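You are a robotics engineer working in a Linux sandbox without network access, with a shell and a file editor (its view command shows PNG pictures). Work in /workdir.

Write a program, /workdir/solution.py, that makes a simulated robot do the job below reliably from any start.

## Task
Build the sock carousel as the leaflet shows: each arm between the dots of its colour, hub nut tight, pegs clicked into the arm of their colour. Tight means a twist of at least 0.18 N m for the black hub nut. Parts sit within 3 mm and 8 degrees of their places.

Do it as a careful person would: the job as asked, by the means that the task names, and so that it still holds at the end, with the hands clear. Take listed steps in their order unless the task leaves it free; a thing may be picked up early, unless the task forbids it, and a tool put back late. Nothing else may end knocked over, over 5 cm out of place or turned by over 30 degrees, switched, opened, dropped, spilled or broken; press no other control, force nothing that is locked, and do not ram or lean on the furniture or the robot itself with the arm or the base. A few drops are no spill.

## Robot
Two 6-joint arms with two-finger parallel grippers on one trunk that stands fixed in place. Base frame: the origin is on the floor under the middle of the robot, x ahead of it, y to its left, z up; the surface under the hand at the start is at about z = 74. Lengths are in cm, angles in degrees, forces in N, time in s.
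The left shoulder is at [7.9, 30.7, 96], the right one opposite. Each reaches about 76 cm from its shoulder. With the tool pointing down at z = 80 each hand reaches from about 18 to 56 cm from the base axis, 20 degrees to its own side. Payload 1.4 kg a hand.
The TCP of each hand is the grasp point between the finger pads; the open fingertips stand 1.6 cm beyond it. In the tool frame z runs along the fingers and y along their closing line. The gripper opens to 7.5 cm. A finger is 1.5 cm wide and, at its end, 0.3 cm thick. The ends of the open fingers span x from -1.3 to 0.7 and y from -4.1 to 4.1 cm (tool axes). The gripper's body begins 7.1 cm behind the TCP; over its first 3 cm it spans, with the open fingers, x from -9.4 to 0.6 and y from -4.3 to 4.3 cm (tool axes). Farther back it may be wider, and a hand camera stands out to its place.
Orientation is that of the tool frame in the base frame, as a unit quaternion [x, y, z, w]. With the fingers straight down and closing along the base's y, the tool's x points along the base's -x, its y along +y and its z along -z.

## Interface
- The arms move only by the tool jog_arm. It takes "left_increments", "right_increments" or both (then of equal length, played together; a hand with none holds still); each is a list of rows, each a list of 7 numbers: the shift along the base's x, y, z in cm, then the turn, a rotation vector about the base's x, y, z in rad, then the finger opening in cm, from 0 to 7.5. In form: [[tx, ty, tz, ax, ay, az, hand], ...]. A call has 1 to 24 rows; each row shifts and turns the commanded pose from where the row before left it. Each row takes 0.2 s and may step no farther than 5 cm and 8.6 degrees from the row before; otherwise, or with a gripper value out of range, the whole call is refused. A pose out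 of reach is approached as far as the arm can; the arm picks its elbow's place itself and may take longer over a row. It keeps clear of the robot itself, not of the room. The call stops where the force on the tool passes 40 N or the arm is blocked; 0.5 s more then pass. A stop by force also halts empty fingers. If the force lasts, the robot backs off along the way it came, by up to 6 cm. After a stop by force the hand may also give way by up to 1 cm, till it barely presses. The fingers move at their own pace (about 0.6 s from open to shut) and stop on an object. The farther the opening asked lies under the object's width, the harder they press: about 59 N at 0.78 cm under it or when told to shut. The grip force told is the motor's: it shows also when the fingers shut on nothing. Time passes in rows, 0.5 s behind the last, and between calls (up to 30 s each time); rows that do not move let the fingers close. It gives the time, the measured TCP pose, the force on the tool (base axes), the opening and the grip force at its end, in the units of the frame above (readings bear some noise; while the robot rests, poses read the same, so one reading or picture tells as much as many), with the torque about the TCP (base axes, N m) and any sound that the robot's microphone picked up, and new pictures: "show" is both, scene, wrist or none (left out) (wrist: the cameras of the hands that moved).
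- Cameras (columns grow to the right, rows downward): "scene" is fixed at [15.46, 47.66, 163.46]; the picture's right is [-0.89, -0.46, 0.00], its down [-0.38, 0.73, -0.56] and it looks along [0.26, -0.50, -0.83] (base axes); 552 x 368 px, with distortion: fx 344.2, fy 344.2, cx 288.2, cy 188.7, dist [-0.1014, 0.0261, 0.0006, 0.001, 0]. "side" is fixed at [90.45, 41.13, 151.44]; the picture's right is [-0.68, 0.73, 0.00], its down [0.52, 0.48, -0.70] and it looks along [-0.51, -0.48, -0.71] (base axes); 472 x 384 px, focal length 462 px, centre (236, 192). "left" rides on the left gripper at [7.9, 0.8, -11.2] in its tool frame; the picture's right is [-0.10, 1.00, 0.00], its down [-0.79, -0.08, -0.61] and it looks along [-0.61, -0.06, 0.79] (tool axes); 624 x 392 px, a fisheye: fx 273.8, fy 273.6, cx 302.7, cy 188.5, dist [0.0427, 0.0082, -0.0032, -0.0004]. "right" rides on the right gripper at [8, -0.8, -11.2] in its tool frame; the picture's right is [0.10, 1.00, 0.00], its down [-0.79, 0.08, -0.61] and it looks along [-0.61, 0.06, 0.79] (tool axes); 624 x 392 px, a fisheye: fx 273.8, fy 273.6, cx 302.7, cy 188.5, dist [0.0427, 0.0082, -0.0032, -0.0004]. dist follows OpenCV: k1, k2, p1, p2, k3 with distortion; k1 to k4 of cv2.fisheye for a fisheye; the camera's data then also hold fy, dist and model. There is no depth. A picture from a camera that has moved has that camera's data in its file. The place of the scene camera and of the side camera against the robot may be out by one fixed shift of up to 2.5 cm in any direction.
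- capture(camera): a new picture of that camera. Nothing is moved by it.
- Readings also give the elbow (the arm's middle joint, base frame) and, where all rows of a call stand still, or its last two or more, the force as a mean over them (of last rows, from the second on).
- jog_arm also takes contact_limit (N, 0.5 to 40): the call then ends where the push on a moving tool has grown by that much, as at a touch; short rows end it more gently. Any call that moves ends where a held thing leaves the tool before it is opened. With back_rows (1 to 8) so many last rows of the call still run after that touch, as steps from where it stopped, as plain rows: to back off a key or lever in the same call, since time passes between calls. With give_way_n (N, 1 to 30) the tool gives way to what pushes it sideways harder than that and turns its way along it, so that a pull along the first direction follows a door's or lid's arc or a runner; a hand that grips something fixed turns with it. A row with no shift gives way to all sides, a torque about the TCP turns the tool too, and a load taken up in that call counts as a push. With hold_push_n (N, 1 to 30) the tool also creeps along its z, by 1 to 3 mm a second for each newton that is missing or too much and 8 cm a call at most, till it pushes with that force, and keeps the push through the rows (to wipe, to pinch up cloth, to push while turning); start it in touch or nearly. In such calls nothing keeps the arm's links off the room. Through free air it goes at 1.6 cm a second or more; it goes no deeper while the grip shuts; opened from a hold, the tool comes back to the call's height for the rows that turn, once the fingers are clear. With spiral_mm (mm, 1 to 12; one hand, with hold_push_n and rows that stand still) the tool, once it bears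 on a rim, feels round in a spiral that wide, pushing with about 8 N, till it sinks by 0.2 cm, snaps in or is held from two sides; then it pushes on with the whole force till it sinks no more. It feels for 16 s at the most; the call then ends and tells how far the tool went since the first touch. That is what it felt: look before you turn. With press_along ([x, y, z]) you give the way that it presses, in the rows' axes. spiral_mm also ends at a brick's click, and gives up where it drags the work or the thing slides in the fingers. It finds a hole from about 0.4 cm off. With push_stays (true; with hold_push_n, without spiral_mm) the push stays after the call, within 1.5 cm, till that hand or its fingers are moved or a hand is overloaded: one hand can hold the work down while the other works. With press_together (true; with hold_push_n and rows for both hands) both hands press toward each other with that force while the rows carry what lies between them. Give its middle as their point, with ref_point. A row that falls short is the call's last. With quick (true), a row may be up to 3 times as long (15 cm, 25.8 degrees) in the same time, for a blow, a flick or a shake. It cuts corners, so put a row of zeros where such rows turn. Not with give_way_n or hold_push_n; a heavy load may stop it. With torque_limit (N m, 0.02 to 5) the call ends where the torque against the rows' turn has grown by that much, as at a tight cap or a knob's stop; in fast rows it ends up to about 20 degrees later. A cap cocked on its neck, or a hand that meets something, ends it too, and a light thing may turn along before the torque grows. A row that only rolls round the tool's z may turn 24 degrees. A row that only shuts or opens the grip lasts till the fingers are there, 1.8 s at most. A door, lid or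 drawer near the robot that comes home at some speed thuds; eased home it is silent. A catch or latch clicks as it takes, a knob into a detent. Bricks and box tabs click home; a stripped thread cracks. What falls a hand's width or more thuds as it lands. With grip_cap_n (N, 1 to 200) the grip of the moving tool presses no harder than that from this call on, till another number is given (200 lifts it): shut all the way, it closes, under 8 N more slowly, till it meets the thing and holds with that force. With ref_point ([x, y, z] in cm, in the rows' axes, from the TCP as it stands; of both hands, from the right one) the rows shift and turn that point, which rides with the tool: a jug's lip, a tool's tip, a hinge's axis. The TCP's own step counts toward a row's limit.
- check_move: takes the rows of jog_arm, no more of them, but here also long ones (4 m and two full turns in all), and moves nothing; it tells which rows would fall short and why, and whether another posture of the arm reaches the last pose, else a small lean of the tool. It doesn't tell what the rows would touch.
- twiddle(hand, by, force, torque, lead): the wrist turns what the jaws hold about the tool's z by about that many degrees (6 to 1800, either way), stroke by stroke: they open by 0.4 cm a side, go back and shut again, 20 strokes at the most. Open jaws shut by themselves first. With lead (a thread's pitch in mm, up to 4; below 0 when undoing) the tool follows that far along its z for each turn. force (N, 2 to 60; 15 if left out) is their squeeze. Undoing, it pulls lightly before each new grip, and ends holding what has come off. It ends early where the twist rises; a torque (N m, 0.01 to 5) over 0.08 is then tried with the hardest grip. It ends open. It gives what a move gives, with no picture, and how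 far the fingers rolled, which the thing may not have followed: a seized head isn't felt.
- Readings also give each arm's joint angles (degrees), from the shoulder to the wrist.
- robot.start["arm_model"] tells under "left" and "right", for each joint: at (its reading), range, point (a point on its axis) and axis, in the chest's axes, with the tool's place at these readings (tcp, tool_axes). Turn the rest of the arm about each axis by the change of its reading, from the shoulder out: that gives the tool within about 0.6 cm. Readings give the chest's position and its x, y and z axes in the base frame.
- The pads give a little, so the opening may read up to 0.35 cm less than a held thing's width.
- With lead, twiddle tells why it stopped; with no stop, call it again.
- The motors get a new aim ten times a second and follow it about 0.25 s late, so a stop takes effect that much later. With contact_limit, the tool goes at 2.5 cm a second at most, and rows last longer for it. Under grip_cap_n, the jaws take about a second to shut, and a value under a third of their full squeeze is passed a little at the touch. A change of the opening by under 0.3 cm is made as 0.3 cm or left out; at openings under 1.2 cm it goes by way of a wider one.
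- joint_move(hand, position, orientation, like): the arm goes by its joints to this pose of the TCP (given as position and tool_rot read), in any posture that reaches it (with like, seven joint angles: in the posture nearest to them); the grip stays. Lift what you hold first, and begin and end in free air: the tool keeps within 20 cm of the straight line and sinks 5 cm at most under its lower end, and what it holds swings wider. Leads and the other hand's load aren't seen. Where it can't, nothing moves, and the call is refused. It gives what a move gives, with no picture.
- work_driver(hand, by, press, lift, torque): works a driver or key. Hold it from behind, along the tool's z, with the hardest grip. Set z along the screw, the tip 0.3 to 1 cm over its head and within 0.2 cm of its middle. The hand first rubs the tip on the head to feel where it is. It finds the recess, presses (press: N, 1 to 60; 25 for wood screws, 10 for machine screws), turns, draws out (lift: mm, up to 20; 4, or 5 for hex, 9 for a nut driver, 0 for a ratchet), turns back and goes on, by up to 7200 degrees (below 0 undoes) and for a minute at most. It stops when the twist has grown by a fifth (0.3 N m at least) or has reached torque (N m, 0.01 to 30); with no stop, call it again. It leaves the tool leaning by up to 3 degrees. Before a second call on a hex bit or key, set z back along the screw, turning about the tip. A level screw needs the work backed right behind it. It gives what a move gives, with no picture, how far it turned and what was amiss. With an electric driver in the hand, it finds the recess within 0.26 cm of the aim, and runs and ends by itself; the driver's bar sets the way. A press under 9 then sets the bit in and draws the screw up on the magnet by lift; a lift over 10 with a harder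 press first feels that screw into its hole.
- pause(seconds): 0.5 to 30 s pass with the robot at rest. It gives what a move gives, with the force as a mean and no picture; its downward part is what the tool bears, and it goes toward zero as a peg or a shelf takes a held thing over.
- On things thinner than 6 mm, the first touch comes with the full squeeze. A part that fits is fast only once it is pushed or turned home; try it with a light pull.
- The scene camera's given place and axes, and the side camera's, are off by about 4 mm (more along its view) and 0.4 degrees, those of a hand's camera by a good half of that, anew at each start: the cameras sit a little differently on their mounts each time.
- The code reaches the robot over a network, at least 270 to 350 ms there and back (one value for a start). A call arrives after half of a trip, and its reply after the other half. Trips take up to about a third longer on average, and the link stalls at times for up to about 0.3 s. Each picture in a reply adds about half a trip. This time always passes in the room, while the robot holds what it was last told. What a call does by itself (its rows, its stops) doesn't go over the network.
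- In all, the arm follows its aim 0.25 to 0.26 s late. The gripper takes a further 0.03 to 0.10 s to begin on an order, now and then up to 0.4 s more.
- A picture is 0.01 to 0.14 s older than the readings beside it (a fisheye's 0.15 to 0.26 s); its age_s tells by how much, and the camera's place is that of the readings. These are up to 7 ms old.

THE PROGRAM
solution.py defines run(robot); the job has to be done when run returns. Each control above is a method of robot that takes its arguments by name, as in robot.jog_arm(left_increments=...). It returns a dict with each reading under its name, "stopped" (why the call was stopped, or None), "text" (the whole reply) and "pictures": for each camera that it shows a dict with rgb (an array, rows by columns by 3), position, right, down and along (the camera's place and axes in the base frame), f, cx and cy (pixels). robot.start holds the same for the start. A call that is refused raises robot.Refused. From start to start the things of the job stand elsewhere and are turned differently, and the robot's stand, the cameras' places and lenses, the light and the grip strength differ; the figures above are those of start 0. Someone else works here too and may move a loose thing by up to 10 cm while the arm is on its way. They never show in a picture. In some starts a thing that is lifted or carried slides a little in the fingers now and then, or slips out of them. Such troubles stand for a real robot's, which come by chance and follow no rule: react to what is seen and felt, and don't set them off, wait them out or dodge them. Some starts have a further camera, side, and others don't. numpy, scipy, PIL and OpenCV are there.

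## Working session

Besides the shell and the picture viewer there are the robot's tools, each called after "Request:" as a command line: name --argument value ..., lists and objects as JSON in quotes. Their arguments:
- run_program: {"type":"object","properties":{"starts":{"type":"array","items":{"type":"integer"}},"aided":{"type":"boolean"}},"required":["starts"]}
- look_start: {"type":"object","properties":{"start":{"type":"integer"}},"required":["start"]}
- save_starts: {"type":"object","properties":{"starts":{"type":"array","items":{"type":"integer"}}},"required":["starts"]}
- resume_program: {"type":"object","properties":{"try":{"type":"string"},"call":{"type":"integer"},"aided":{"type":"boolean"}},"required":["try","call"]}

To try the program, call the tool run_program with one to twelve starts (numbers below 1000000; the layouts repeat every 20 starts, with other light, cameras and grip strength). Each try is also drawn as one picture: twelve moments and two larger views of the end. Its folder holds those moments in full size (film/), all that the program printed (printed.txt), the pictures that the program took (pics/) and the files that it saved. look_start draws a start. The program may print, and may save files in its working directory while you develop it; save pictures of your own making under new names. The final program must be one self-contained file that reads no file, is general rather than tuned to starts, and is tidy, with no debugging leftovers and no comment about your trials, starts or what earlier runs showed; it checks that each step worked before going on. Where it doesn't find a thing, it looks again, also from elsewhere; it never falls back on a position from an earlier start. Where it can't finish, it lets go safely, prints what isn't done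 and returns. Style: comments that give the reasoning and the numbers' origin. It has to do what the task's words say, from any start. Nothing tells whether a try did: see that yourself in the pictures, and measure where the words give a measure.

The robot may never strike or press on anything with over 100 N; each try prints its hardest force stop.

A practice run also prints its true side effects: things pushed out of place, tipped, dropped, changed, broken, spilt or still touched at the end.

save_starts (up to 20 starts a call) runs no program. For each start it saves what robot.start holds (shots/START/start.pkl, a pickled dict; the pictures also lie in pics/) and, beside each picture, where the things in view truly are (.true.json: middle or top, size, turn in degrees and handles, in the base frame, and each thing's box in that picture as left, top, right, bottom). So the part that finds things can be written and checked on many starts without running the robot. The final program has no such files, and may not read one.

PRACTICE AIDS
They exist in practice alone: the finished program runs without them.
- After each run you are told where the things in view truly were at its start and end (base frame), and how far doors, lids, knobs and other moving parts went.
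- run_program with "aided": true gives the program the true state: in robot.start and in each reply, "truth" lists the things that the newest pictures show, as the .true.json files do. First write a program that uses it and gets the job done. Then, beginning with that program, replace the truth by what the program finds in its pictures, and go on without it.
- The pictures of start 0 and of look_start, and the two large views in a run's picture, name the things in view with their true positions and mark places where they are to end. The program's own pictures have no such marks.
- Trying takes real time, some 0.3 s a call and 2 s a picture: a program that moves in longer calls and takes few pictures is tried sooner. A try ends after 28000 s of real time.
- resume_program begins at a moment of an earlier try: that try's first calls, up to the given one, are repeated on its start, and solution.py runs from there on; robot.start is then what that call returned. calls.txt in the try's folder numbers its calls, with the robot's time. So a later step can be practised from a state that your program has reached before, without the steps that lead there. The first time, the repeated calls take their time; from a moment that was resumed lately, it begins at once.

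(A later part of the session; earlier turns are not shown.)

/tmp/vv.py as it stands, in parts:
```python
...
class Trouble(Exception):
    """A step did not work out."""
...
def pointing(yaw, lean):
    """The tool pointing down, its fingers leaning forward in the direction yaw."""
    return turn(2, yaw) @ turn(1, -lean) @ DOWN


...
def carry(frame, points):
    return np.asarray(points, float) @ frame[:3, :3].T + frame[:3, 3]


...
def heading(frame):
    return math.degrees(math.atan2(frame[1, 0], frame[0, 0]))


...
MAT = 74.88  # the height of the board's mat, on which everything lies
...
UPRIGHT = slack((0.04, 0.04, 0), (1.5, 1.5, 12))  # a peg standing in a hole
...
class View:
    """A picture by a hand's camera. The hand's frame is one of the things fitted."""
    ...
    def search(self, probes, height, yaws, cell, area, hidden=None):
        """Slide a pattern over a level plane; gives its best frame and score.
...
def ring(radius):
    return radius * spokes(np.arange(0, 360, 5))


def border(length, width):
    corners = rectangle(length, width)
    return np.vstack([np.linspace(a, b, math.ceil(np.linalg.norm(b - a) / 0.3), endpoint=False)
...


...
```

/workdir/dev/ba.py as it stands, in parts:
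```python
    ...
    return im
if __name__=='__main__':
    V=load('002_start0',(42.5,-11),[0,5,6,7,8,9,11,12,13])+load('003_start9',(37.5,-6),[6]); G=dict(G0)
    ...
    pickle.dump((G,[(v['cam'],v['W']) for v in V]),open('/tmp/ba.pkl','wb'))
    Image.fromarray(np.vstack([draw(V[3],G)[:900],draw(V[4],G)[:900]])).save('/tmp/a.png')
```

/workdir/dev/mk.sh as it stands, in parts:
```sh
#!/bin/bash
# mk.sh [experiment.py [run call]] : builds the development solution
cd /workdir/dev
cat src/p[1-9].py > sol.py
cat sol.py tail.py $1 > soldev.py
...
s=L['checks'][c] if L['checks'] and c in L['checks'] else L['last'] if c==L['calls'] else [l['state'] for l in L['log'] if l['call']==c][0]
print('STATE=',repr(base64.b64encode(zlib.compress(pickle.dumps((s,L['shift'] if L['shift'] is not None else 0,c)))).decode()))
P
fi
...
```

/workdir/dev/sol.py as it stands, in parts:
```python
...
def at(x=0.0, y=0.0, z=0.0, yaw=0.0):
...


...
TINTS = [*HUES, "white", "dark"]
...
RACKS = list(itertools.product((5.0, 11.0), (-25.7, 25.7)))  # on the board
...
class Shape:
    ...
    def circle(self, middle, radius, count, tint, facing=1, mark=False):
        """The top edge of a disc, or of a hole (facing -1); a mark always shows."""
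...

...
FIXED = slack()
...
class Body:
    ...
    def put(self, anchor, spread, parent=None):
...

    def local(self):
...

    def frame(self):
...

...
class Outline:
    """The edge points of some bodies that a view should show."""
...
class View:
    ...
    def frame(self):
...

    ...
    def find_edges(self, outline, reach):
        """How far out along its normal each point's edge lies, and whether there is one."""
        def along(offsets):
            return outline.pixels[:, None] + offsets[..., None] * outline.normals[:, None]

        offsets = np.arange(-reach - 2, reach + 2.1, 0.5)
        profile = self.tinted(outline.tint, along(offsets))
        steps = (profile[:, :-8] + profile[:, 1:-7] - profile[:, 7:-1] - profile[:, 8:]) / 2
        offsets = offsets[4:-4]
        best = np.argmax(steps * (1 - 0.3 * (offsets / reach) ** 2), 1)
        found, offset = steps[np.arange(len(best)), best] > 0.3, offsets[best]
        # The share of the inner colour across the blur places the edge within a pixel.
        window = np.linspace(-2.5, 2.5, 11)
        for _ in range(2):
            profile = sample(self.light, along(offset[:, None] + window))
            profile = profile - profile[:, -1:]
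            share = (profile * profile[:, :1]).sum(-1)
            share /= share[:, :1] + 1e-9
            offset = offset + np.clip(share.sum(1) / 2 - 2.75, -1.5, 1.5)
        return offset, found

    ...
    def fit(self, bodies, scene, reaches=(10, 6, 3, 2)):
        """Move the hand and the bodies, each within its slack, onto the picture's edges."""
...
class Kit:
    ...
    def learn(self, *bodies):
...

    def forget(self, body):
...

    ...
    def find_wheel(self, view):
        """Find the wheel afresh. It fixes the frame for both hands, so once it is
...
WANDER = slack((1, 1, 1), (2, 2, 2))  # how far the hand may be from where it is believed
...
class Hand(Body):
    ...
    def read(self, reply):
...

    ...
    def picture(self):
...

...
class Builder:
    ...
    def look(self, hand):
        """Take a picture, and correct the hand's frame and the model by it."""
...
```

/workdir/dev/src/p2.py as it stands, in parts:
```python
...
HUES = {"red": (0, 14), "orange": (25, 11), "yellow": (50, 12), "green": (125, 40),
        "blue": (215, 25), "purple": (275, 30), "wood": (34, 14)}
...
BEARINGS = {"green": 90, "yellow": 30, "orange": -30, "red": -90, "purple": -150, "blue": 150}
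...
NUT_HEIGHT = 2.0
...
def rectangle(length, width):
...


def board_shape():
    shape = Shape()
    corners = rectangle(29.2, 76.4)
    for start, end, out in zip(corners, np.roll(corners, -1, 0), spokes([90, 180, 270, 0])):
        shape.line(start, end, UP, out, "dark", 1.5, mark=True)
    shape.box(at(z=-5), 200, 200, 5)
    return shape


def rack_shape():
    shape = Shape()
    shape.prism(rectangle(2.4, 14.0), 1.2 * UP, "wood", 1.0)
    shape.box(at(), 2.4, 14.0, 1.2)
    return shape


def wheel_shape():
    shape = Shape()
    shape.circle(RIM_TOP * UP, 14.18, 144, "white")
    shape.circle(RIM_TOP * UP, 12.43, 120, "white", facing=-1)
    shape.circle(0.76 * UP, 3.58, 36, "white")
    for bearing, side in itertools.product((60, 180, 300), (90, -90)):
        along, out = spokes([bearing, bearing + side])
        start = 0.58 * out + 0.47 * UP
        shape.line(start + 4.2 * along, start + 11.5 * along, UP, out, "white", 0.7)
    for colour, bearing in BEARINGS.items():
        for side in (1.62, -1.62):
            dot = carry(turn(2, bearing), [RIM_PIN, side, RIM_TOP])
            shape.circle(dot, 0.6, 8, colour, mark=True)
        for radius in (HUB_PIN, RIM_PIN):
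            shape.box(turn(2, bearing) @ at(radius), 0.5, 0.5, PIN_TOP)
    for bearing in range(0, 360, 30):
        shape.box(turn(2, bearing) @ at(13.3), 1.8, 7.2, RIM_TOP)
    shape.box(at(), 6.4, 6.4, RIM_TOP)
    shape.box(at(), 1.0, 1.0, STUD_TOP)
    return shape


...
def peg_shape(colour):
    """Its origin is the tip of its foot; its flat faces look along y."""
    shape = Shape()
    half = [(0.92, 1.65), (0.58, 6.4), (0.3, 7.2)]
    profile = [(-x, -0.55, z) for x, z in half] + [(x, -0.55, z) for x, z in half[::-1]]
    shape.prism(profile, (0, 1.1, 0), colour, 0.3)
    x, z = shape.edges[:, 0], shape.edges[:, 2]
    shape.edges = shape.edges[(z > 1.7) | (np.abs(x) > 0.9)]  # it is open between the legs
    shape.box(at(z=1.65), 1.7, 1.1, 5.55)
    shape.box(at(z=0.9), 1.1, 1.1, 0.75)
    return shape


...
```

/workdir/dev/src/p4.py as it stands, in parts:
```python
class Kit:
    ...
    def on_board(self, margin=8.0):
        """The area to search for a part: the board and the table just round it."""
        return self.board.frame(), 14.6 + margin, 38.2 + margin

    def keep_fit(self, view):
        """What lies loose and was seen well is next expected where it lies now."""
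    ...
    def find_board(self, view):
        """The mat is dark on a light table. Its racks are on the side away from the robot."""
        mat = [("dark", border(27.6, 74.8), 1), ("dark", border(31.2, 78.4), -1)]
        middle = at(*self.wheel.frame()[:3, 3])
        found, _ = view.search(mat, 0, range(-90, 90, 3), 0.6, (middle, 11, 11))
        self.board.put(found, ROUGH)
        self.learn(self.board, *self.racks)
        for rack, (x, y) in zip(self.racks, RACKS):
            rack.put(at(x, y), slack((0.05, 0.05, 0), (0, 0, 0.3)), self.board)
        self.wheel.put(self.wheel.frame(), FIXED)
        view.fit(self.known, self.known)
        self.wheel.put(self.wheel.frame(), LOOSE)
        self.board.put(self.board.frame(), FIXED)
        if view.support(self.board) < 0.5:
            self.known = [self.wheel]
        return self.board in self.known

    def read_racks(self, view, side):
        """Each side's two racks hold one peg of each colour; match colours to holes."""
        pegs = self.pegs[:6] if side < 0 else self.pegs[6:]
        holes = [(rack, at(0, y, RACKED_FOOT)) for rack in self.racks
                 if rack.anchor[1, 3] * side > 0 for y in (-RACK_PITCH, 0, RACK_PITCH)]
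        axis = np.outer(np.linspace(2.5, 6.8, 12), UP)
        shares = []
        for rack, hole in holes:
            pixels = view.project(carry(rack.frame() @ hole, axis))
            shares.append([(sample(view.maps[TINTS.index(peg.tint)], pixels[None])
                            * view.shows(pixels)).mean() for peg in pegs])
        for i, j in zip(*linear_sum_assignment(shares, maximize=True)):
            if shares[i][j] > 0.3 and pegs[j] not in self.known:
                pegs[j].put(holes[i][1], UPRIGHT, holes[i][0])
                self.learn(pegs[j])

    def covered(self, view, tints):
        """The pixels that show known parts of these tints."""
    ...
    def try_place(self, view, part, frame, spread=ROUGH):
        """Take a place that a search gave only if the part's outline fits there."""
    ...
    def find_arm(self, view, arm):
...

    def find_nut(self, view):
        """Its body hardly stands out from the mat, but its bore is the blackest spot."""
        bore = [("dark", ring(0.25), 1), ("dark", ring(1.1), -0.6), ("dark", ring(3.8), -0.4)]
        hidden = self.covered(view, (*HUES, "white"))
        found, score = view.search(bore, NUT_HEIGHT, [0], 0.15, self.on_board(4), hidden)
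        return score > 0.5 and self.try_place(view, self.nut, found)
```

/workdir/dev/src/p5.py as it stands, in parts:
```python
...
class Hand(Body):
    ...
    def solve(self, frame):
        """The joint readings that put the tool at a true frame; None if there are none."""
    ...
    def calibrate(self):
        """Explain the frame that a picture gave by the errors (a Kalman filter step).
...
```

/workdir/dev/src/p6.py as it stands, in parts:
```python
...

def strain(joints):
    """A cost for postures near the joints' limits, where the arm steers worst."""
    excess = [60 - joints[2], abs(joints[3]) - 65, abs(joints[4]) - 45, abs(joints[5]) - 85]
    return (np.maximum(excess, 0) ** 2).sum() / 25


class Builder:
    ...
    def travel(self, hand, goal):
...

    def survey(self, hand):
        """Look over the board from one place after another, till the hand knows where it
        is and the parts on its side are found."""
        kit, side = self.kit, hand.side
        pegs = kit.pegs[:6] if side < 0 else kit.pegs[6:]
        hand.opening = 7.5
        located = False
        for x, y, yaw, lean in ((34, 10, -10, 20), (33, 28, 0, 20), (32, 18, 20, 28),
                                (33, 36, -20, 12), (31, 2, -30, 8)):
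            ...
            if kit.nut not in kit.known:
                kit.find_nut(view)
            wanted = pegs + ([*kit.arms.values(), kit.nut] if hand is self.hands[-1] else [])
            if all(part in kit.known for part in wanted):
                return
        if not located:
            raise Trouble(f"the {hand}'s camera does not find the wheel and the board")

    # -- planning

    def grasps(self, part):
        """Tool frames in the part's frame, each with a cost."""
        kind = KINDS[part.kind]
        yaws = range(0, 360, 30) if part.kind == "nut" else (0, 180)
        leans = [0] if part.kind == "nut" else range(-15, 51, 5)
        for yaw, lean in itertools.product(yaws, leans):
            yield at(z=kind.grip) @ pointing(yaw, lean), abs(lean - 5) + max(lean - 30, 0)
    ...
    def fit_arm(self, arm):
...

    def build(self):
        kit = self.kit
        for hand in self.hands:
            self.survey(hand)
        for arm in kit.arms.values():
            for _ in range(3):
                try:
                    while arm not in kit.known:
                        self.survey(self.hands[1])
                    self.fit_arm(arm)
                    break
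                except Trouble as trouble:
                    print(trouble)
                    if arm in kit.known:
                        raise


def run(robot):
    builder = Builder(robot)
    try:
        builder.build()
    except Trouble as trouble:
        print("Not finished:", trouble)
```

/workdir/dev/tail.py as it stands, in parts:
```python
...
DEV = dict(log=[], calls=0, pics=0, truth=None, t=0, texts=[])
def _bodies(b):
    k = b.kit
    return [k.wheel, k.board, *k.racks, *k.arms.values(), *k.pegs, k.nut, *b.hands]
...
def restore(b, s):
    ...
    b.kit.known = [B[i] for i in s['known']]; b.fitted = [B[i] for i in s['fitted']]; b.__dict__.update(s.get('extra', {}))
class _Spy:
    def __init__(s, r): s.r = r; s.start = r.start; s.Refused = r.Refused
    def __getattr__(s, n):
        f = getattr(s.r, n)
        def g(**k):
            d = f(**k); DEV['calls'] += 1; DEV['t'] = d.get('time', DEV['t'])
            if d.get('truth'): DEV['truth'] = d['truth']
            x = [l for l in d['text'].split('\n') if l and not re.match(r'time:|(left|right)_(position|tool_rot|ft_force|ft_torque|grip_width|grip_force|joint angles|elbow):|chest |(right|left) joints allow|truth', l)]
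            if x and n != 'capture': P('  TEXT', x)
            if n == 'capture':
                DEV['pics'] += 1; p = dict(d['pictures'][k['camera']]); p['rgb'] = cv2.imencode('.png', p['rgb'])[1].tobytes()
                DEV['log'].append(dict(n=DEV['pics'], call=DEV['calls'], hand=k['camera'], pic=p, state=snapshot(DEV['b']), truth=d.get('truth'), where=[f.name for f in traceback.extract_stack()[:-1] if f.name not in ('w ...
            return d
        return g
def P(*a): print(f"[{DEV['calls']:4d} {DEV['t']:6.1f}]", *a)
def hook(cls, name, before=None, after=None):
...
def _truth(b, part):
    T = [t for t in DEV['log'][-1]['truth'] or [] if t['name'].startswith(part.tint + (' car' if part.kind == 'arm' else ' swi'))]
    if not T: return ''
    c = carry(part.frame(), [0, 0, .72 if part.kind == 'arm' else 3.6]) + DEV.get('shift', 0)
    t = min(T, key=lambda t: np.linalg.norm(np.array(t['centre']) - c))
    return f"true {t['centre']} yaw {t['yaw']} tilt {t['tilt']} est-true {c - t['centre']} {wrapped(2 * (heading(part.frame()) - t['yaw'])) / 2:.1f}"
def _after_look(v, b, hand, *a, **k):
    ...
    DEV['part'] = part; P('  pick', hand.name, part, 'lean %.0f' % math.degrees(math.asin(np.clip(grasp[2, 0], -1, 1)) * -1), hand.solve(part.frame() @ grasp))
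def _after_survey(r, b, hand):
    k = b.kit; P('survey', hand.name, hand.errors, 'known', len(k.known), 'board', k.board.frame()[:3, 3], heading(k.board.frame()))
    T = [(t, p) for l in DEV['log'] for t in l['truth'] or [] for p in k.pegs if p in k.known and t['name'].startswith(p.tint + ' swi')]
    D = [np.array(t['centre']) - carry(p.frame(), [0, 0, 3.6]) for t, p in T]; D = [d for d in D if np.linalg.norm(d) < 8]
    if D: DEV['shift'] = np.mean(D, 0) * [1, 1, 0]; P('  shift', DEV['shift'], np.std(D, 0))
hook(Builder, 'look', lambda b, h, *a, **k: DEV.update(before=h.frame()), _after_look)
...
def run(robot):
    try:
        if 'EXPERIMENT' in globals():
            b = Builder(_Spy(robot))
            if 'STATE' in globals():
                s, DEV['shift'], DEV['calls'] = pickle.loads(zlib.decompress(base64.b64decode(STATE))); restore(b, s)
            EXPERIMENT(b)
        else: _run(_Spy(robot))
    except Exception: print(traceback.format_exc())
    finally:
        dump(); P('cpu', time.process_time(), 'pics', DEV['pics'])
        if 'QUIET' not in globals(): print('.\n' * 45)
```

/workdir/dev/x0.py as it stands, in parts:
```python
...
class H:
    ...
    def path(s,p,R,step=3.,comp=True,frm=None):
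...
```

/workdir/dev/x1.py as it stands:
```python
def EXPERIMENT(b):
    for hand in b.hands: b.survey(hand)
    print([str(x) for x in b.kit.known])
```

```bash
cd /workdir/dev; python - <<'E'
s=open('tail.py').read()
s=s.replace('''def P(*a): print(f"[{DEV['calls']:4d} {DEV['t']:6.1f}]", *a)''','''def P(*a): DEV['texts'].append(f"[{DEV['calls']:4d} {DEV['t']:6.1f}] " + ' '.join(map(str, a)))
_print = print
def print(*a): P('PRINT', *a)''')
s=s.replace('''        if 'QUIET' not in globals(): print('.\\n' * 45)\n''','''        open('log.txt', 'w').write('\\n'.join(DEV['texts']) + '\\n')\n''')
open('tail.py','w').write(s)
E
./mk.sh x1.py
cat > rp.py <<'E'
"""replay helpers"""
import sys,pickle,glob,builtins; sys.path.insert(0,'/workdir/dev')
import numpy as np,cv2
from PIL import Image
import sol; from sol import *
_t=open('/workdir/dev/tail.py').read(); exec(_t[_t.index('def _bodies'):_t.index('class _Spy')])
np.set_printoptions(precision=2,suppress=True,linewidth=200)
class FR:
    start=pickle.load(open('/workdir/shots/0/start.pkl','rb'))
    def capture(s,camera): return {'pictures':{camera:s.pic}}
def load(run): return pickle.load(open(f'/workdir/runs/{run}/log.pkl','rb'))
def setup(l,b=None):
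    b=b or Builder(FR()); restore(b,l['state']); p=dict(l['pic']); p['rgb']=cv2.imdecode(np.frombuffer(p['rgb'],np.uint8),1); b.robot.pic=p
    return b,[h for h in b.hands if h.name==l['hand']][0]
def draw(v,bodies,S=2,crop=None,text=''):
    im=cv2.resize((v.light**(1/2.2)*255).astype(np.uint8),None,fx=S,fy=S,interpolation=cv2.INTER_CUBIC)
    if bodies:
        o=Outline(v,bodies,bodies)
        if len(o.points):
            off,f=v.find_edges(o,2)
            for p,e,k in zip(o.pixels,off,f): cv2.circle(im,tuple(np.round((p+.5)*S-.5).astype(int)),1 if S>1.2 else 0,(0,255,255) if k and abs(e)<1 else (255,0,255),-1)
    if crop: im=im[int(crop[1]*S):int(crop[3]*S),int(crop[0]*S):int(crop[2]*S)].copy()
    cv2.putText(im,text,(4,14),0,.5,(255,255,0),1); return im
def sheet(ims,cols=2,out='/tmp/a.png'):
    ims=ims+[0*ims[0]]*(-len(ims)%cols); Image.fromarray(np.vstack([np.hstack(ims[i:i+cols]) for i in range(0,len(ims),cols)])).save(out)
def show(run,ns,S=1,cols=2,crop=None,fit=True):
    L=load(run)['log']; ims=[]
    for l in L:
        if l['n'] in ns:
            b,h=setup(l)
            try: v=b.look(h) if fit else h.picture()
            except Trouble as t: print(l['n'],t); v=h.picture()
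            ims.append(draw(v,b.kit.known if fit else [],S,crop,f"{l['n']} {l['where'][-2:]}"))
    sheet(ims,cols)
if __name__=='__main__':
    a=sys.argv; show(a[1],list(map(int,a[2].split(','))),float(a[3]) if len(a)>3 else 1,int(a[4]) if len(a)>4 else 2,tuple(map(int,a[5].split(','))) if len(a)>5 and a[5]!='-' else None,len(a)<=6)
E
cat > /tmp/t3.py <<'E'
import sys; sys.path.insert(0,'/workdir/dev')
from rp import *
from collections import defaultdict
R=defaultdict(list); ims=[]
for run in sorted(glob.glob('/workdir/runs/015*')):
    D=load(run.split('/')[-1]); 
    for l in D['log']:
        b,h=setup(l); K=b.kit
        if K.board not in K.known: continue
        v=h.picture()
        # put everything where it truly is: board frame = wheel frame
        K.wheel.put(K.wheel.frame(),FIXED); K.board.put(K.wheel.frame(),FIXED); K.forget(K.nut)
        for r,(x,y) in zip(K.racks,RACKS): r.put(at(x,y),FIXED,K.board)
        for p in K.pegs: p.spread=FIXED; p.offset*=0
        for c,(x,y) in dict(red=(-11.5,-25),yellow=(-6.5,-25),blue=(-1.5,-25),orange=(-11.5,25),purple=(-6.5,25),green=(-1.5,25)).items():
            if int(run.split('start')[1]) in (3,8,11,12,17): K.forget(K.arms[c])
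            else: K.arms[c].put(at(x,y,0,90),FIXED,K.board); K.learn(K.arms[c])
        if not K.find_wheel(v): print('nowheel',run,l['n']); continue
        K.wheel.spread=FIXED; h.put(h.frame(),WANDER)
        v.fit([x for x in K.known if x.kind not in('board','rack')],K.known)
        o=Outline(v,K.known,K.known); off,f=v.find_edges(o,3)
        eye=v.frame()[:3,3]
        for i in range(len(off)):
            bd=K.known[o.owner[i]]; x,y,z=o.local[i]; d=np.linalg.norm(o.points[i]-eye)
            if bd.kind=='board': k='x+' if x>14.5 else 'x-' if x<-14.5 else 'y'
            elif bd.kind=='rack': k=('top' if z>1.19 else 'bot' if z<.01 else 'v')+('x' if abs(x)>1.19 else 'y')
            elif bd.kind=='arm': k=('top' if z>1.19 else 'bot' if z<.01 else 'v')+('end' if abs(x)>6.09 else 'side')
            elif bd.kind=='peg': k=('top' if z>7.19 else 'bot' if z<1.66 else 'hi' if z>6.39 else 'side')+('F' if abs(y)>.54 else 'E')
            else: k='%.0f'%np.hypot(x,y) if TINTS[o.tint[i]]=='white' and z>.6 else 'spoke' if z<.6 else 'dot'
            R[bd.kind,k].append((off[i],f[i],d))
        if len(ims)<4 and l['n']==4: ims.append(draw(v,K.known,1))
for k in sorted(R):
    a=np.array(R[k]); g=a[a[:,1]>0]; print(k,len(a),'found %.2f'%a[:,1].mean(),'off',np.percentile(g[:,0],[10,50,90]),'cm %.3f'%np.median(g[:,0]*g[:,2]/274))
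sheet(ims)
E
python /tmp/t3.py
```

```text
nowheel /workdir/runs/015_start0 3
nowheel /workdir/runs/015_start0 4
nowheel /workdir/runs/015_start0 5
nowheel /workdir/runs/015_start11 2
nowheel /workdir/runs/015_start12 3
nowheel /workdir/runs/015_start12 4
nowheel /workdir/runs/015_start12 5
nowheel /workdir/runs/015_start15 3
nowheel /workdir/runs/015_start15 5
nowheel /workdir/runs/015_start17 3
nowheel /workdir/runs/015_start17 5
nowheel /workdir/runs/015_start19 3
nowheel /workdir/runs/015_start19 4
nowheel /workdir/runs/015_start19 5
nowheel /workdir/runs/015_start19 6
nowheel /workdir/runs/015_start3 3
nowheel /workdir/runs/015_start3 4
nowheel /workdir/runs/015_start3 5
nowheel /workdir/runs/015_start4 3
nowheel /workdir/runs/015_start4 4
nowheel /workdir/runs/015_start4 5
nowheel /workdir/runs/015_start5 2
nowheel /workdir/runs/015_start7 3
nowheel /workdir/runs/015_start7 4
nowheel /workdir/runs/015_start7 5
nowheel /workdir/runs/015_start8 2
('arm', 'botend') 37 found 1.00 off [-1.48 -0.61  0.53] cm -0.084
('arm', 'botside') 811 found 1.00 off [-0.74 -0.04  0.18] cm -0.005
('arm', 'topend') 139 found 1.00 off [-0.3  -0.02  0.36] cm -0.002
('arm', 'topside') 578 found 1.00 off [-0.21 -0.04  0.4 ] cm -0.005
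('arm', 'vend') 171 found 1.00 off [-2.13 -0.16  0.41] cm -0.023
('board', 'x+') 188 found 0.85 off [-0.01  0.43  0.9 ] cm 0.072
('board', 'x-') 377 found 0.99 off [-0.95  0.01  0.51] cm 0.001
('board', 'y') 199 found 0.82 off [2.38 2.84 3.38] cm 0.454
('peg', 'botE') 140 found 0.97 off [0.3  0.61 1.08] cm 0.092
('peg', 'hiF') 316 found 1.00 off [-0.32  0.09  0.47] cm 0.013
('peg', 'sideF') 1629 found 0.99 off [-0.27  0.2   0.57] cm 0.030
('peg', 'topE') 220 found 1.00 off [-0.32  0.02  0.29] cm 0.003
('peg', 'topF') 111 found 1.00 off [-0.26  0.06  0.29] cm 0.008
('rack', 'botx') 488 found 0.94 off [-0.46 -0.07  0.28] cm -0.010
('rack', 'boty') 28 found 1.00 off [-2.38 -1.84 -0.88] cm -0.275
('rack', 'topx') 400 found 0.79 off [-0.45 -0.12  0.25] cm -0.017
('rack', 'topy') 106 found 0.84 off [-1.52 -1.11 -0.7 ] cm -0.177
('rack', 'vx') 70 found 0.94 off [-1.83 -1.34 -0.83] cm -0.210
('wheel', '12') 848 found 0.96 off [-0.11  0.16  0.51] cm 0.022
('wheel', '14') 908 found 0.95 off [-0.17  0.03  0.34] cm 0.005
('wheel', '4') 380 found 0.82 off [-0.17  0.02  0.38] cm 0.004
('wheel', 'dot') 1217 found 0.99 off [-0.84 -0.25  0.05] cm -0.035
('wheel', 'spoke') 564 found 1.00 off [-0.16 -0.02  0.11] cm -0.003
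```

```bash
cd /workdir/dev; python - <<'E'
s=open('src/p2.py').read()
s=s.replace('rectangle(29.2, 76.4)','rectangle(29.25, 77.3)').replace('rectangle(2.4, 14.0)','rectangle(2.38, 13.55)').replace('2.4, 14.0, 1.2)','2.4, 13.6, 1.2)').replace('shape.circle(dot, 0.6,','shape.circle(dot, 0.58,').replace('12.43, 120','12.41, 120')
s=s.replace('half = [(0.92, 1.65), (0.58, 6.4), (0.3, 7.2)]','half = [(0.98, 1.6), (0.6, 6.4), (0.3, 7.2)]').replace('(z > 1.7) | (np.abs(x) > 0.9)','(z > 1.65) | (np.abs(x) > 0.95)')
open('src/p2.py','w').write(s)
s=open('src/p4.py').read()
s=s.replace('border(27.6, 74.8), 1), ("dark", border(31.2, 78.4)','border(27.6, 75.6), 1), ("dark", border(31.2, 79.2)').replace('14.6 + margin, 38.2 + margin','14.6 + margin, 38.7 + margin')
s=s.replace('''        hidden = self.covered(view, (*HUES, "white"))
        found, score = view.search(bore, NUT_HEIGHT, [0], 0.15, self.on_board(4), hidden)
''','''        bore += [(tint, ring(0.9), -4) for tint in BEARINGS]  # not a hole in a coloured part
        found, score = view.search(bore, NUT_HEIGHT, [0], 0.15, self.on_board(4))
        self.last = score
''')
open('src/p4.py','w').write(s)
E
./mk.sh x1.py
sed -i 's/^        if not K.find_wheel(v):.*/        v.align(K.known,K.known); v.fit(K.known,K.known)\n        if v.support(*K.known)<.5: continue\n        if len(sys.argv)<2:\n            ok=K.find_nut(v); print(run[-7:],l["n"],ok,"%.2f"%K.last,v.confirmed.get(K.nut),(inverse(K.board.frame())@K.nut.frame())[:2,3],end=" | "); K.forget(K.nut); v.fit(K.known,K.known)/; s/if len(ims)<4 and l\[.n.\]==4/if len(ims)<4 and l["n"]==2/; s/^for run in sorted/if len(sys.argv)>1: exec(open(sys.argv[1]).read())\nfor run in sorted/; s/^    a=np.array(R\[k\]);/    if k[0] in ("board","rack") and len(sys.argv)>1: continue\n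    a=np.array(R[k]);/' /tmp/t3.py; python /tmp/t3.py
cat > /tmp/alt.py <<'E'
import inspect,textwrap
src=textwrap.dedent(inspect.getsource(View.find_edges)).replace("profile = profile - profile[:, -1:]","profile = profile - profile[:, -1:]; profile = profile - 0.8*(outline.tint<6)[:,None,None]*profile.mean(-1,keepdims=True)")
exec(src); View.find_edges=find_edges
E
echo; python /tmp/t3.py /tmp/alt.py
```

```text
_start0 2 False 1.11 0 [ -6.6  -35.35] | _start0 3 False 0.51 0 [2.85 2.9 ] | _start0 4 True 0.53 7 [2.8  2.27] | _start0 5 False 0.84 0 [ -6.3  -32.35] | _start0 6 False 1.06 0 [ -6.6  -35.35] | start11 2 True 1.52 25 [ -6.36 -35.54] | start11 3 False 1.22 0 [ -6.6 -35.2] | start11 4 False 1.08 0 [ -6.9  -32.05] | start12 2 False 0.85 0 [ -7.95 -36.55] | start12 3 False 0.34 None [-11.75 -16.99] | start12 4 False 0.35 None [-11.72 -17.17] | start12 5 False 0.75 0 [ -8.1 -35.8] | start12 6 False 1.17 0 [ -8.1  -36.55] | start15 2 False 0.87 0 [ -6.6  -35.65] | start15 3 True 0.54 8 [-12.03   2.78] | start15 4 False 0.45 None [-11.83 -17.25] | start15 5 False 0.68 0 [ -7.8  -32.35] | start15 6 False 0.86 0 [ -6.15 -32.8 ] | start17 2 False 1.05 0 [ -6.6  -35.35] | start17 3 False 0.51 5 [-8.17 13.38] | start17 4 False 0.39 None [-11.88 -17.04] | start17 5 False 0.94 0 [ -6.75 -35.05] | start17 6 False 1.33 0 [ -6.6  -35.35] | start19 2 False 1.02 0 [ -6.6  -35.35] | start19 3 False 0.39 None [ -6.61 -35.73] | start19 4 False 0.36 None [ -7.14 -35.76] | start19 5 False 0.66 0 [ -7.95 -33.4 ] | start19 6 False 0.33 None [ -6.43 -30.74] | _start2 2 False 0.93 0 [ -8.25 -33.55] | _start3 2 False 1.04 0 [ -6.6  -35.35] | _start3 3 False 0.49 None [ -6.51 -35.7 ] | _start3 4 False 0.45 None [ -6.57 -35.83] | _start3 5 False 0.72 0 [ -7.95 -32.05] | _start3 6 False 1.02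 0 [ -6.6 -35.5] | _start4 2 False 0.88 0 [ -6.15 -35.5 ] | _start4 3 False 0.50 None [-11.92 -17.05] | _start4 4 False 0.49 None [-11.93 -17.1 ] | _start4 5 False 0.74 0 [ -6.9 -35.2] | _start4 6 False 1.03 0 [ -6.6  -35.35] | _start5 2 True 1.75 27 [ -6.38 -35.52] | _start5 3 True 1.74 23 [ -6.44 -35.48] | _start5 4 False 1.45 0 [ -6.6  -35.35] | _start7 2 False 0.82 0 [ -7.95 -31.9 ] | _start7 3 False 0.29 None [ -7.9  -32.18] | _start7 4 False 0.26 None [-12.52  32.38] | _start7 5 False 0.59 0 [ -7.65 -34.9 ] | _start7 6 False 0.79 0 [ -6.45 -32.2 ] | _start8 2 True 1.60 27 [ -8.06 -37.02] | _start8 3 False 1.02 0 [ -8.1 -37. ] | ('arm', 'botend') 145 found 1.00 off [-1.42 -0.05  0.48] cm -0.009
('arm', 'botside') 1973 found 1.00 off [-2.17 -0.07  0.17] cm -0.009
('arm', 'topend') 268 found 1.00 off [-0.29 -0.02  0.35] cm -0.003
('arm', 'topside') 1344 found 1.00 off [-0.36 -0.05  0.38] cm -0.006
('arm', 'vend') 401 found 1.00 off [-2.15 -0.19  0.38] cm -0.026
('board', 'x+') 287 found 0.83 off [-0.1   0.33  0.7 ] cm 0.057
('board', 'x-') 672 found 0.98 off [-1.21 -0.19  0.45] cm -0.026
('board', 'y') 608 found 0.79 off [-0.29  0.1   0.61] cm 0.016
('peg', 'botE') 392 found 0.99 off [-0.21  0.18  0.62] cm 0.027
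('peg', 'hiF') 879 found 1.00 off [-0.3   0.09  0.45] cm 0.013
('peg', 'sideF') 4500 found 1.00 off [-0.32  0.15  0.55] cm 0.023
('peg', 'topE') 602 found 1.00 off [-0.37 -0.01  0.43] cm -0.001
('peg', 'topF') 316 found 1.00 off [-0.24  0.05  0.4 ] cm 0.007
('rack', 'boty') 1028 found 0.97 off [-0.46 -0.04  0.32] cm -0.005
('rack', 'topy') 810 found 0.87 off [-0.39 -0.01  0.35] cm -0.002
('rack', 'vy') 130 found 0.97 off [-0.94  0.09  0.45] cm 0.013
('wheel', '12') 1338 found 0.96 off [-0.2   0.04  0.49] cm 0.006
('wheel', '14') 992 found 0.95 off [-0.18  0.02  0.31] cm 0.003
('wheel', '4') 449 found 0.83 off [-0.15  0.03  0.35] cm 0.005
('wheel', 'dot') 1697 found 0.99 off [-0.59 -0.1   0.19] cm -0.015
('wheel', 'spoke') 663 found 1.00 off [-0.12  0.01  0.14] cm 0.002

('arm', 'botend') 145 found 1.00 off [-1.33  0.01  0.54] cm 0.001
('arm', 'botside') 1962 found 1.00 off [-1.99 -0.13  0.15] cm -0.018
('arm', 'topend') 269 found 1.00 off [-0.26 -0.01  0.29] cm -0.001
('arm', 'topside') 1334 found 1.00 off [-0.58 -0.08  0.34] cm -0.011
('arm', 'vend') 400 found 1.00 off [-1.54 -0.27  0.36] cm -0.040
('peg', 'botE') 390 found 0.99 off [-0.11  0.27  0.68] cm 0.043
('peg', 'hiF') 876 found 1.00 off [-0.29  0.06  0.43] cm 0.008
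('peg', 'sideF') 4498 found 1.00 off [-0.39  0.16  0.64] cm 0.024
('peg', 'topE') 602 found 1.00 off [-0.19  0.05  0.27] cm 0.007
('peg', 'topF') 312 found 1.00 off [-0.24  0.    0.33] cm 0.000
('wheel', '12') 1337 found 0.96 off [-0.22  0.02  0.48] cm 0.003
('wheel', '14') 993 found 0.95 off [-0.18  0.01  0.3 ] cm 0.002
('wheel', '4') 449 found 0.83 off [-0.16  0.04  0.38] cm 0.005
('wheel', 'dot') 1693 found 0.99 off [-0.46 -0.11  0.19] cm -0.016
('wheel', 'spoke') 663 found 1.00 off [-0.13  0.01  0.14] cm 0.002
```

```bash
cd /workdir/dev; python - <<'E'
s=open('src/p4.py').read()
s=s.replace("        self.last = score\n","").replace("return score > 0.5 and self.try_place(view, self.nut","return score > 0.7 and self.try_place(view, self.nut")
s=s.replace('''    def find_nut(self, view):''','''    def find_parts(self, view):
        """Search a fitted view for all parts whose places are not known."""
        for side in (1, -1):
            self.read_racks(view, side)
        for arm in self.arms.values():
            if arm not in self.known:
                self.find_arm(view, arm)
        if self.nut not in self.known:
            self.find_nut(view)

    def find_nut(self, view):''')
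s=s.replace('''        for i, j in zip(*linear_sum_assignment(shares, maximize=True)):
            if shares[i][j] > 0.3 and pegs[j] not in self.known:
                pegs[j].put(holes[i][1], UPRIGHT, holes[i][0])
                self.learn(pegs[j])
''','''        for i, j in zip(*linear_sum_assignment(shares, maximize=True)):
            if shares[i][j] > 0.6 and pegs[j] not in self.known:
                pegs[j].put(holes[i][1], UPRIGHT, holes[i][0])
                self.learn(pegs[j])
''')
open('src/p4.py','w').write(s)
s=open('src/p6.py').read()
a=s.index('    def survey'); b=s.index('    # -- planning')
s=s[:a]+'''    def locate(self, hand):
        """Let a hand find the wheel and the board, from one place after another."""
        kit, side = self.kit, hand.side
        hand.opening = 7.5
        for x, y, yaw, lean in ((33, 6, -10, 15), (30, 14, 0, 8), (32, -2, -25, 22),
                                (28, 2, -20, 0), (32, 20, -25, 22)):
            self.travel(hand, at(x, y * side, MAT + 24) @ pointing(yaw * side, lean))
            view = hand.picture()
            if kit.find_wheel(view) and (kit.board in kit.known or kit.find_board(view)):
                view.fit(kit.known, kit.known)
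                kit.keep_fit(view)
                hand.calibrate()
                kit.find_parts(view)
                return
        raise Trouble(f"the {hand}'s camera does not find the wheel and the board")

    def scout(self, parts, near):
        """Look over the board, first near a point, till these parts are found."""
        kit, lookouts = self.kit, []
        for hand, (x, y, yaw, lean) in itertools.product(self.hands, LOOKOUTS):
            frame = kit.board.frame() @ at(x, y * hand.side, 21)
            frame = at(*frame[:3, 3]) @ pointing(yaw * hand.side, lean)
            if hand.solve(frame) is not None:
                lookouts.append((hand, frame))
        lookouts.sort(key=lambda entry: np.linalg.norm(entry[1][:2, 3] - near[:2]))
        for hand, frame in lookouts:
            if all(part in kit.known for part in parts):
                return
            hand.opening = 7.5
            self.travel(hand, frame)
            kit.find_parts(self.look(hand))

    def survey(self):
        """Find all parts. Each hand looks at its own end of the board, from two places."""
        for hand in self.hands:
            self.locate(hand)
            for x, y, yaw, lean in LOOKOUTS[:2]:
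                frame = self.kit.board.frame() @ at(x, y * hand.side, 21)
                self.travel(hand, at(*frame[:3, 3]) @ pointing(yaw * hand.side, lean))
                self.kit.find_parts(self.look(hand))

'''+s[b:]
s=s.replace('''def strain(''','''# Places to look from, 21 over the board: x, y towards the hand's side, yaw and lean.
LOOKOUTS = [(-10, 23, 0, 4), (-6, 27, 0, 25), (-14, 8, 0, 0), (-6, 5, -10, 20),
            (-14, 36, 15, 0), (-2, 38, 10, 20), (-18, 22, 0, -5), (0, 18, -20, 28)]


def strain(''')
a=s.index('    def build'); b=s.index('def run(')
s=s[:a]+'''    def attempt(self, part, step):
        for _ in range(4):
            try:
                self.scout([part], part.frame()[:3, 3])
                return step()
            except Trouble as trouble:
                print(trouble)
                if part in self.kit.known:
                    raise

    def build(self):
        kit = self.kit
        self.survey()
        for colour in ("green", "purple", "orange", "blue", "yellow", "red"):
            arm = kit.arms[colour]
            self.attempt(arm, lambda: self.fit_arm(arm))


'''+s[b:]
open('src/p6.py','w').write(s)
s=open('tail.py').read()
s=s.replace("def _after_survey(r, b, hand):\n    k = b.kit; P('survey', hand.name, hand.errors,","def _after_survey(r, b):\n    k = b.kit; P('survey', [h.errors for h in b.hands], 'missing', [str(x) for x in _bodies(b)[:-2] if x not in k.known],")
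s=s.replace("DEV['shift'] = np.mean(D, 0) * [1, 1, 0]; P('  shift', DEV['shift'], np.std(D, 0))","""
        A = np.array([carry(p.frame(), [0, 0, 3.6]) for t, p in T]); B = np.array([t['centre'] for t, p in T]); m = np.linalg.norm(A - B, axis=1) < 8; A, B = A[m, :2] @ [1, 1j], B[m, :2] @ [1, 1j]
        r = ((B - B.mean()) * np.conj(A - A.mean())).sum(); r /= abs(r); t = B.mean() - r * A.mean(); DEV['shift'] = at(t.real, t.imag, 0, np.degrees(np.angle(r))); P('  shift', t, np.degrees(np.angle(r)), np.abs(r * A + t - B).mean())""")
s=s.replace("c = carry(part.frame(), [0, 0, .72 if part.kind == 'arm' else 3.6]) + DEV.get('shift', 0)","F = DEV.get('shift', np.eye(4)) @ part.frame(); c = carry(F, [0, 0, .72 if part.kind == 'arm' else 3.6])").replace("heading(part.frame()) - t['yaw']","heading(F) - t['yaw']")
open('tail.py','w').write(s)
E
sed -i "s/is not None else 0,c/is not None else __import__('numpy').eye(4),c/" mk.sh; ./mk.sh
```

```text
(no output)
```

Request:
run_program --starts '[4,5,9]' --aided true

```text
start 4: the program ran to its end; ended at 171 s after 80 calls; force stops 0; side effects: sock green is still touched; picture: runs/016_start4/film.png
truly, at the start (base frame, cm): red carousel arm middle [27.5, -31.0, 75.6], turned -90.0 degrees; orange carousel arm middle [27.5, 19.0, 75.6], turned -90.0 degrees; yellow carousel arm middle [32.5, -31.0, 75.6], turned -90.0 degrees; green carousel arm middle [37.5, 19.0, 75.6], turned -90.0 degrees; blue carousel arm middle [37.5, -31.0, 75.6], turned -90.0 degrees; purple carousel arm middle [32.5, 19.0, 75.6], turned -90.0 degrees; red swivel peg middle [50.0, 14.5, 78.7], turned 0.0 degrees; red swivel peg middle [44.0, -36.9, 78.7], turned 0.0 degrees; orange swivel peg middle [44.0,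 19.7, 78.7], turned 0.0 degrees; orange swivel peg middle [44.0, -26.5, 78.7], turned 0.0 degrees; yellow swivel peg middle [50.0, -36.9, 78.7], turned 0.0 degrees; yellow swivel peg middle [50.0, 19.7, 78.7], turned 0.0 degrees; green swivel peg middle [50.0, -26.5, 78.7], turned 0.0 degrees; green swivel peg middle [44.0, 24.9, 78.7], turned 0.0 degrees; blue swivel peg middle [44.0, -31.7, 78.7], turned 0.0 degrees; blue swivel peg middle [44.0, 14.5, 78.7], turned 0.0 degrees
truly, at the end (base frame, cm): red carousel arm middle [27.5, -31.0, 75.6], turned -90.0 degrees; orange carousel arm middle [27.5, 19.0, 75.6], turned -90.0 degrees; yellow carousel arm middle [32.5, -31.0, 75.6], turned -90.0 degrees; green carousel arm middle [38.7, 2.4, 79.9], turned -88.0 degrees; blue carousel arm middle [37.5, -31.0, 75.6], turned -90.0 degrees; purple carousel arm middle [32.5, 19.0, 75.6], turned -90.0 degrees; red swivel peg middle [50.0, 14.5, 78.7], turned 0.0 degrees; red swivel peg middle [44.0, -36.9, 78.7], turned 0.0 degrees; orange swivel peg middle [44.0, 19.7, 78.7], turned 0.0 degrees; orange swivel peg middle [44.0, -26.5, 78.7], turned 0.0 degrees; yellow swivel peg middle [50.0, -36.9, 78.7], turned 0.0 degrees; yellow swivel peg middle [50.0, 19.7, 78.7], turned 0.0 degrees; green swivel peg middle [50.0, -26.5, 78.7], turned 0.0 degrees; green swivel peg middle [44.0, 24.9, 78.7], turned 0.0 degrees; blue swivel peg middle [44.0, -31.7, 78.7], turned 0.0 degrees; blue swivel peg middle [44.0, 14.5, 78.7], turned 0.0 degrees

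start 5: the program ran to its end; ended at 309 s after 157 calls; force stops 0; side effects: none; picture: runs/016_start5/film.png
truly, at the start (base frame, cm): red carousel arm middle [37.5, -21.0, 75.6], turned -90.0 degrees; orange carousel arm middle [37.5, 29.0, 75.6], turned -90.0 degrees; yellow carousel arm middle [42.5, -21.0, 75.6], turned -90.0 degrees; green carousel arm middle [47.5, 29.0, 75.6], turned -90.0 degrees; blue carousel arm middle [47.5, -21.0, 75.6], turned -90.0 degrees; purple carousel arm middle [42.5, 29.0, 75.6], turned -90.0 degrees; red swivel peg middle [60.0, 24.5, 78.7], turned 0.0 degrees; red swivel peg middle [54.0, -26.9, 78.7], turned 0.0 degrees; orange swivel peg middle [54.0, 29.7, 78.7], turned 0.0 degrees; orange swivel peg middle [54.0, -16.5, 78.7], turned 0.0 degrees; yellow swivel peg middle [60.0, -26.9, 78.7], turned 0.0 degrees; yellow swivel peg middle [60.0, 29.7, 78.7], turned 0.0 degrees; green swivel peg middle [60.0, -16.5, 78.7], turned 0.0 degrees; green swivel peg middle [54.0, 34.9, 78.7], turned 0.0 degrees; blue swivel peg middle [54.0, -21.7, 78.7], turned 0.0 degrees; blue swivel peg middle [54.0, 24.5, 78.7], turned 0.0 degrees
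truly, at the end (base frame, cm): red carousel arm middle [49.1, -3.9, 76.4], turned -90.0 degrees; orange carousel arm middle [55.9, 0.0, 76.4], turned -30.0 degrees; yellow carousel arm middle [55.9, 8.0, 76.4], turned -150.0 degrees; green carousel arm middle [49.0, 11.9, 76.4], turned -90.0 degrees; blue carousel arm middle [42.1, 7.9, 76.4], turned -30.0 degrees; purple carousel arm middle [42.1, 0.1, 76.4], turned 30.0 degrees; red swivel peg middle [60.0, 24.5, 78.7], turned 0.0 degrees; red swivel peg middle [54.0, -26.9, 78.7], turned 0.0 degrees; orange swivel peg middle [54.0, 29.7, 78.7], turned 0.0 degrees; orange swivel peg middle [54.0, -16.5, 78.7], turned 0.0 degrees; yellow swivel peg middle [60.0, -26.9, 78.7], turned 0.0 degrees; yellow swivel peg middle [60.0, 29.7, 78.7], turned 0.0 degrees; green swivel peg middle [60.0, -16.5, 78.7], turned 0.0 degrees; green swivel peg middle [54.0, 34.9, 78.7], turned 0.0 degrees; blue swivel peg middle [54.0, -21.7, 78.7], turned 0.0 degrees; blue swivel peg middle [54.0, 24.5, 78.7], turned 0.0 degrees

start 9: the program ran to its end; ended at 65 s after 27 calls; force stops 0; side effects: sock green is still touched; picture: runs/016_start9/film.png
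truly, at the start (base frame, cm): red carousel arm middle [27.5, -31.0, 75.6], turned -90.0 degrees; orange carousel arm middle [27.5, 19.0, 75.6], turned -90.0 degrees; yellow carousel arm middle [32.5, -31.0, 75.6], turned -90.0 degrees; green carousel arm middle [37.5, 19.0, 75.6], turned -90.0 degrees; blue carousel arm middle [37.5, -31.0, 75.6], turned -90.0 degrees; purple carousel arm middle [32.5, 19.0, 75.6], turned -90.0 degrees; red swivel peg middle [50.0, 14.5, 78.7], turned 0.0 degrees; red swivel peg middle [44.0, -36.9, 78.7], turned 0.0 degrees; orange swivel peg middle [44.0, 19.7, 78.7], turned 0.0 degrees; orange swivel peg middle [44.0, -26.5, 78.7], turned 0.0 degrees; yellow swivel peg middle [50.0, -36.9, 78.7], turned 0.0 degrees; yellow swivel peg middle [50.0, 19.7, 78.7], turned 0.0 degrees; green swivel peg middle [50.0, -26.5, 78.7], turned 0.0 degrees; green swivel peg middle [44.0, 24.9, 78.7], turned 0.0 degrees; blue swivel peg middle [44.0, -31.7, 78.7], turned 0.0 degrees; blue swivel peg middle [44.0, 14.5, 78.7], turned 0.0 degrees
truly, at the end (base frame, cm): red carousel arm middle [27.5, -31.0, 75.6], turned -90.0 degrees; orange carousel arm middle [27.5, 19.0, 75.6], turned -90.0 degrees; yellow carousel arm middle [32.5, -31.0, 75.6], turned -90.0 degrees; green carousel arm middle [39.7, 2.5, 81.2], turned -89.0 degrees; blue carousel arm middle [37.5, -31.0, 75.6], turned -90.0 degrees; purple carousel arm middle [32.5, 19.0, 75.6], turned -90.0 degrees; red swivel peg middle [50.0, 14.5, 78.7], turned 0.0 degrees; red swivel peg middle [44.0, -36.9, 78.7], turned 0.0 degrees; orange swivel peg middle [44.0, 19.7, 78.7], turned 0.0 degrees; orange swivel peg middle [44.0, -26.5, 78.7], turned 0.0 degrees; yellow swivel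 peg middle [50.0, -36.9, 78.7], turned 0.0 degrees; yellow swivel peg middle [50.0, 19.7, 78.7], turned 0.0 degrees; green swivel peg middle [50.0, -26.5, 78.7], turned 0.0 degrees; green swivel peg middle [44.0, 24.9, 78.7], turned 0.0 degrees; blue swivel peg middle [44.0, -31.7, 78.7], turned 0.0 degrees; blue swivel peg middle [44.0, 14.5, 78.7], turned 0.0 degrees
```

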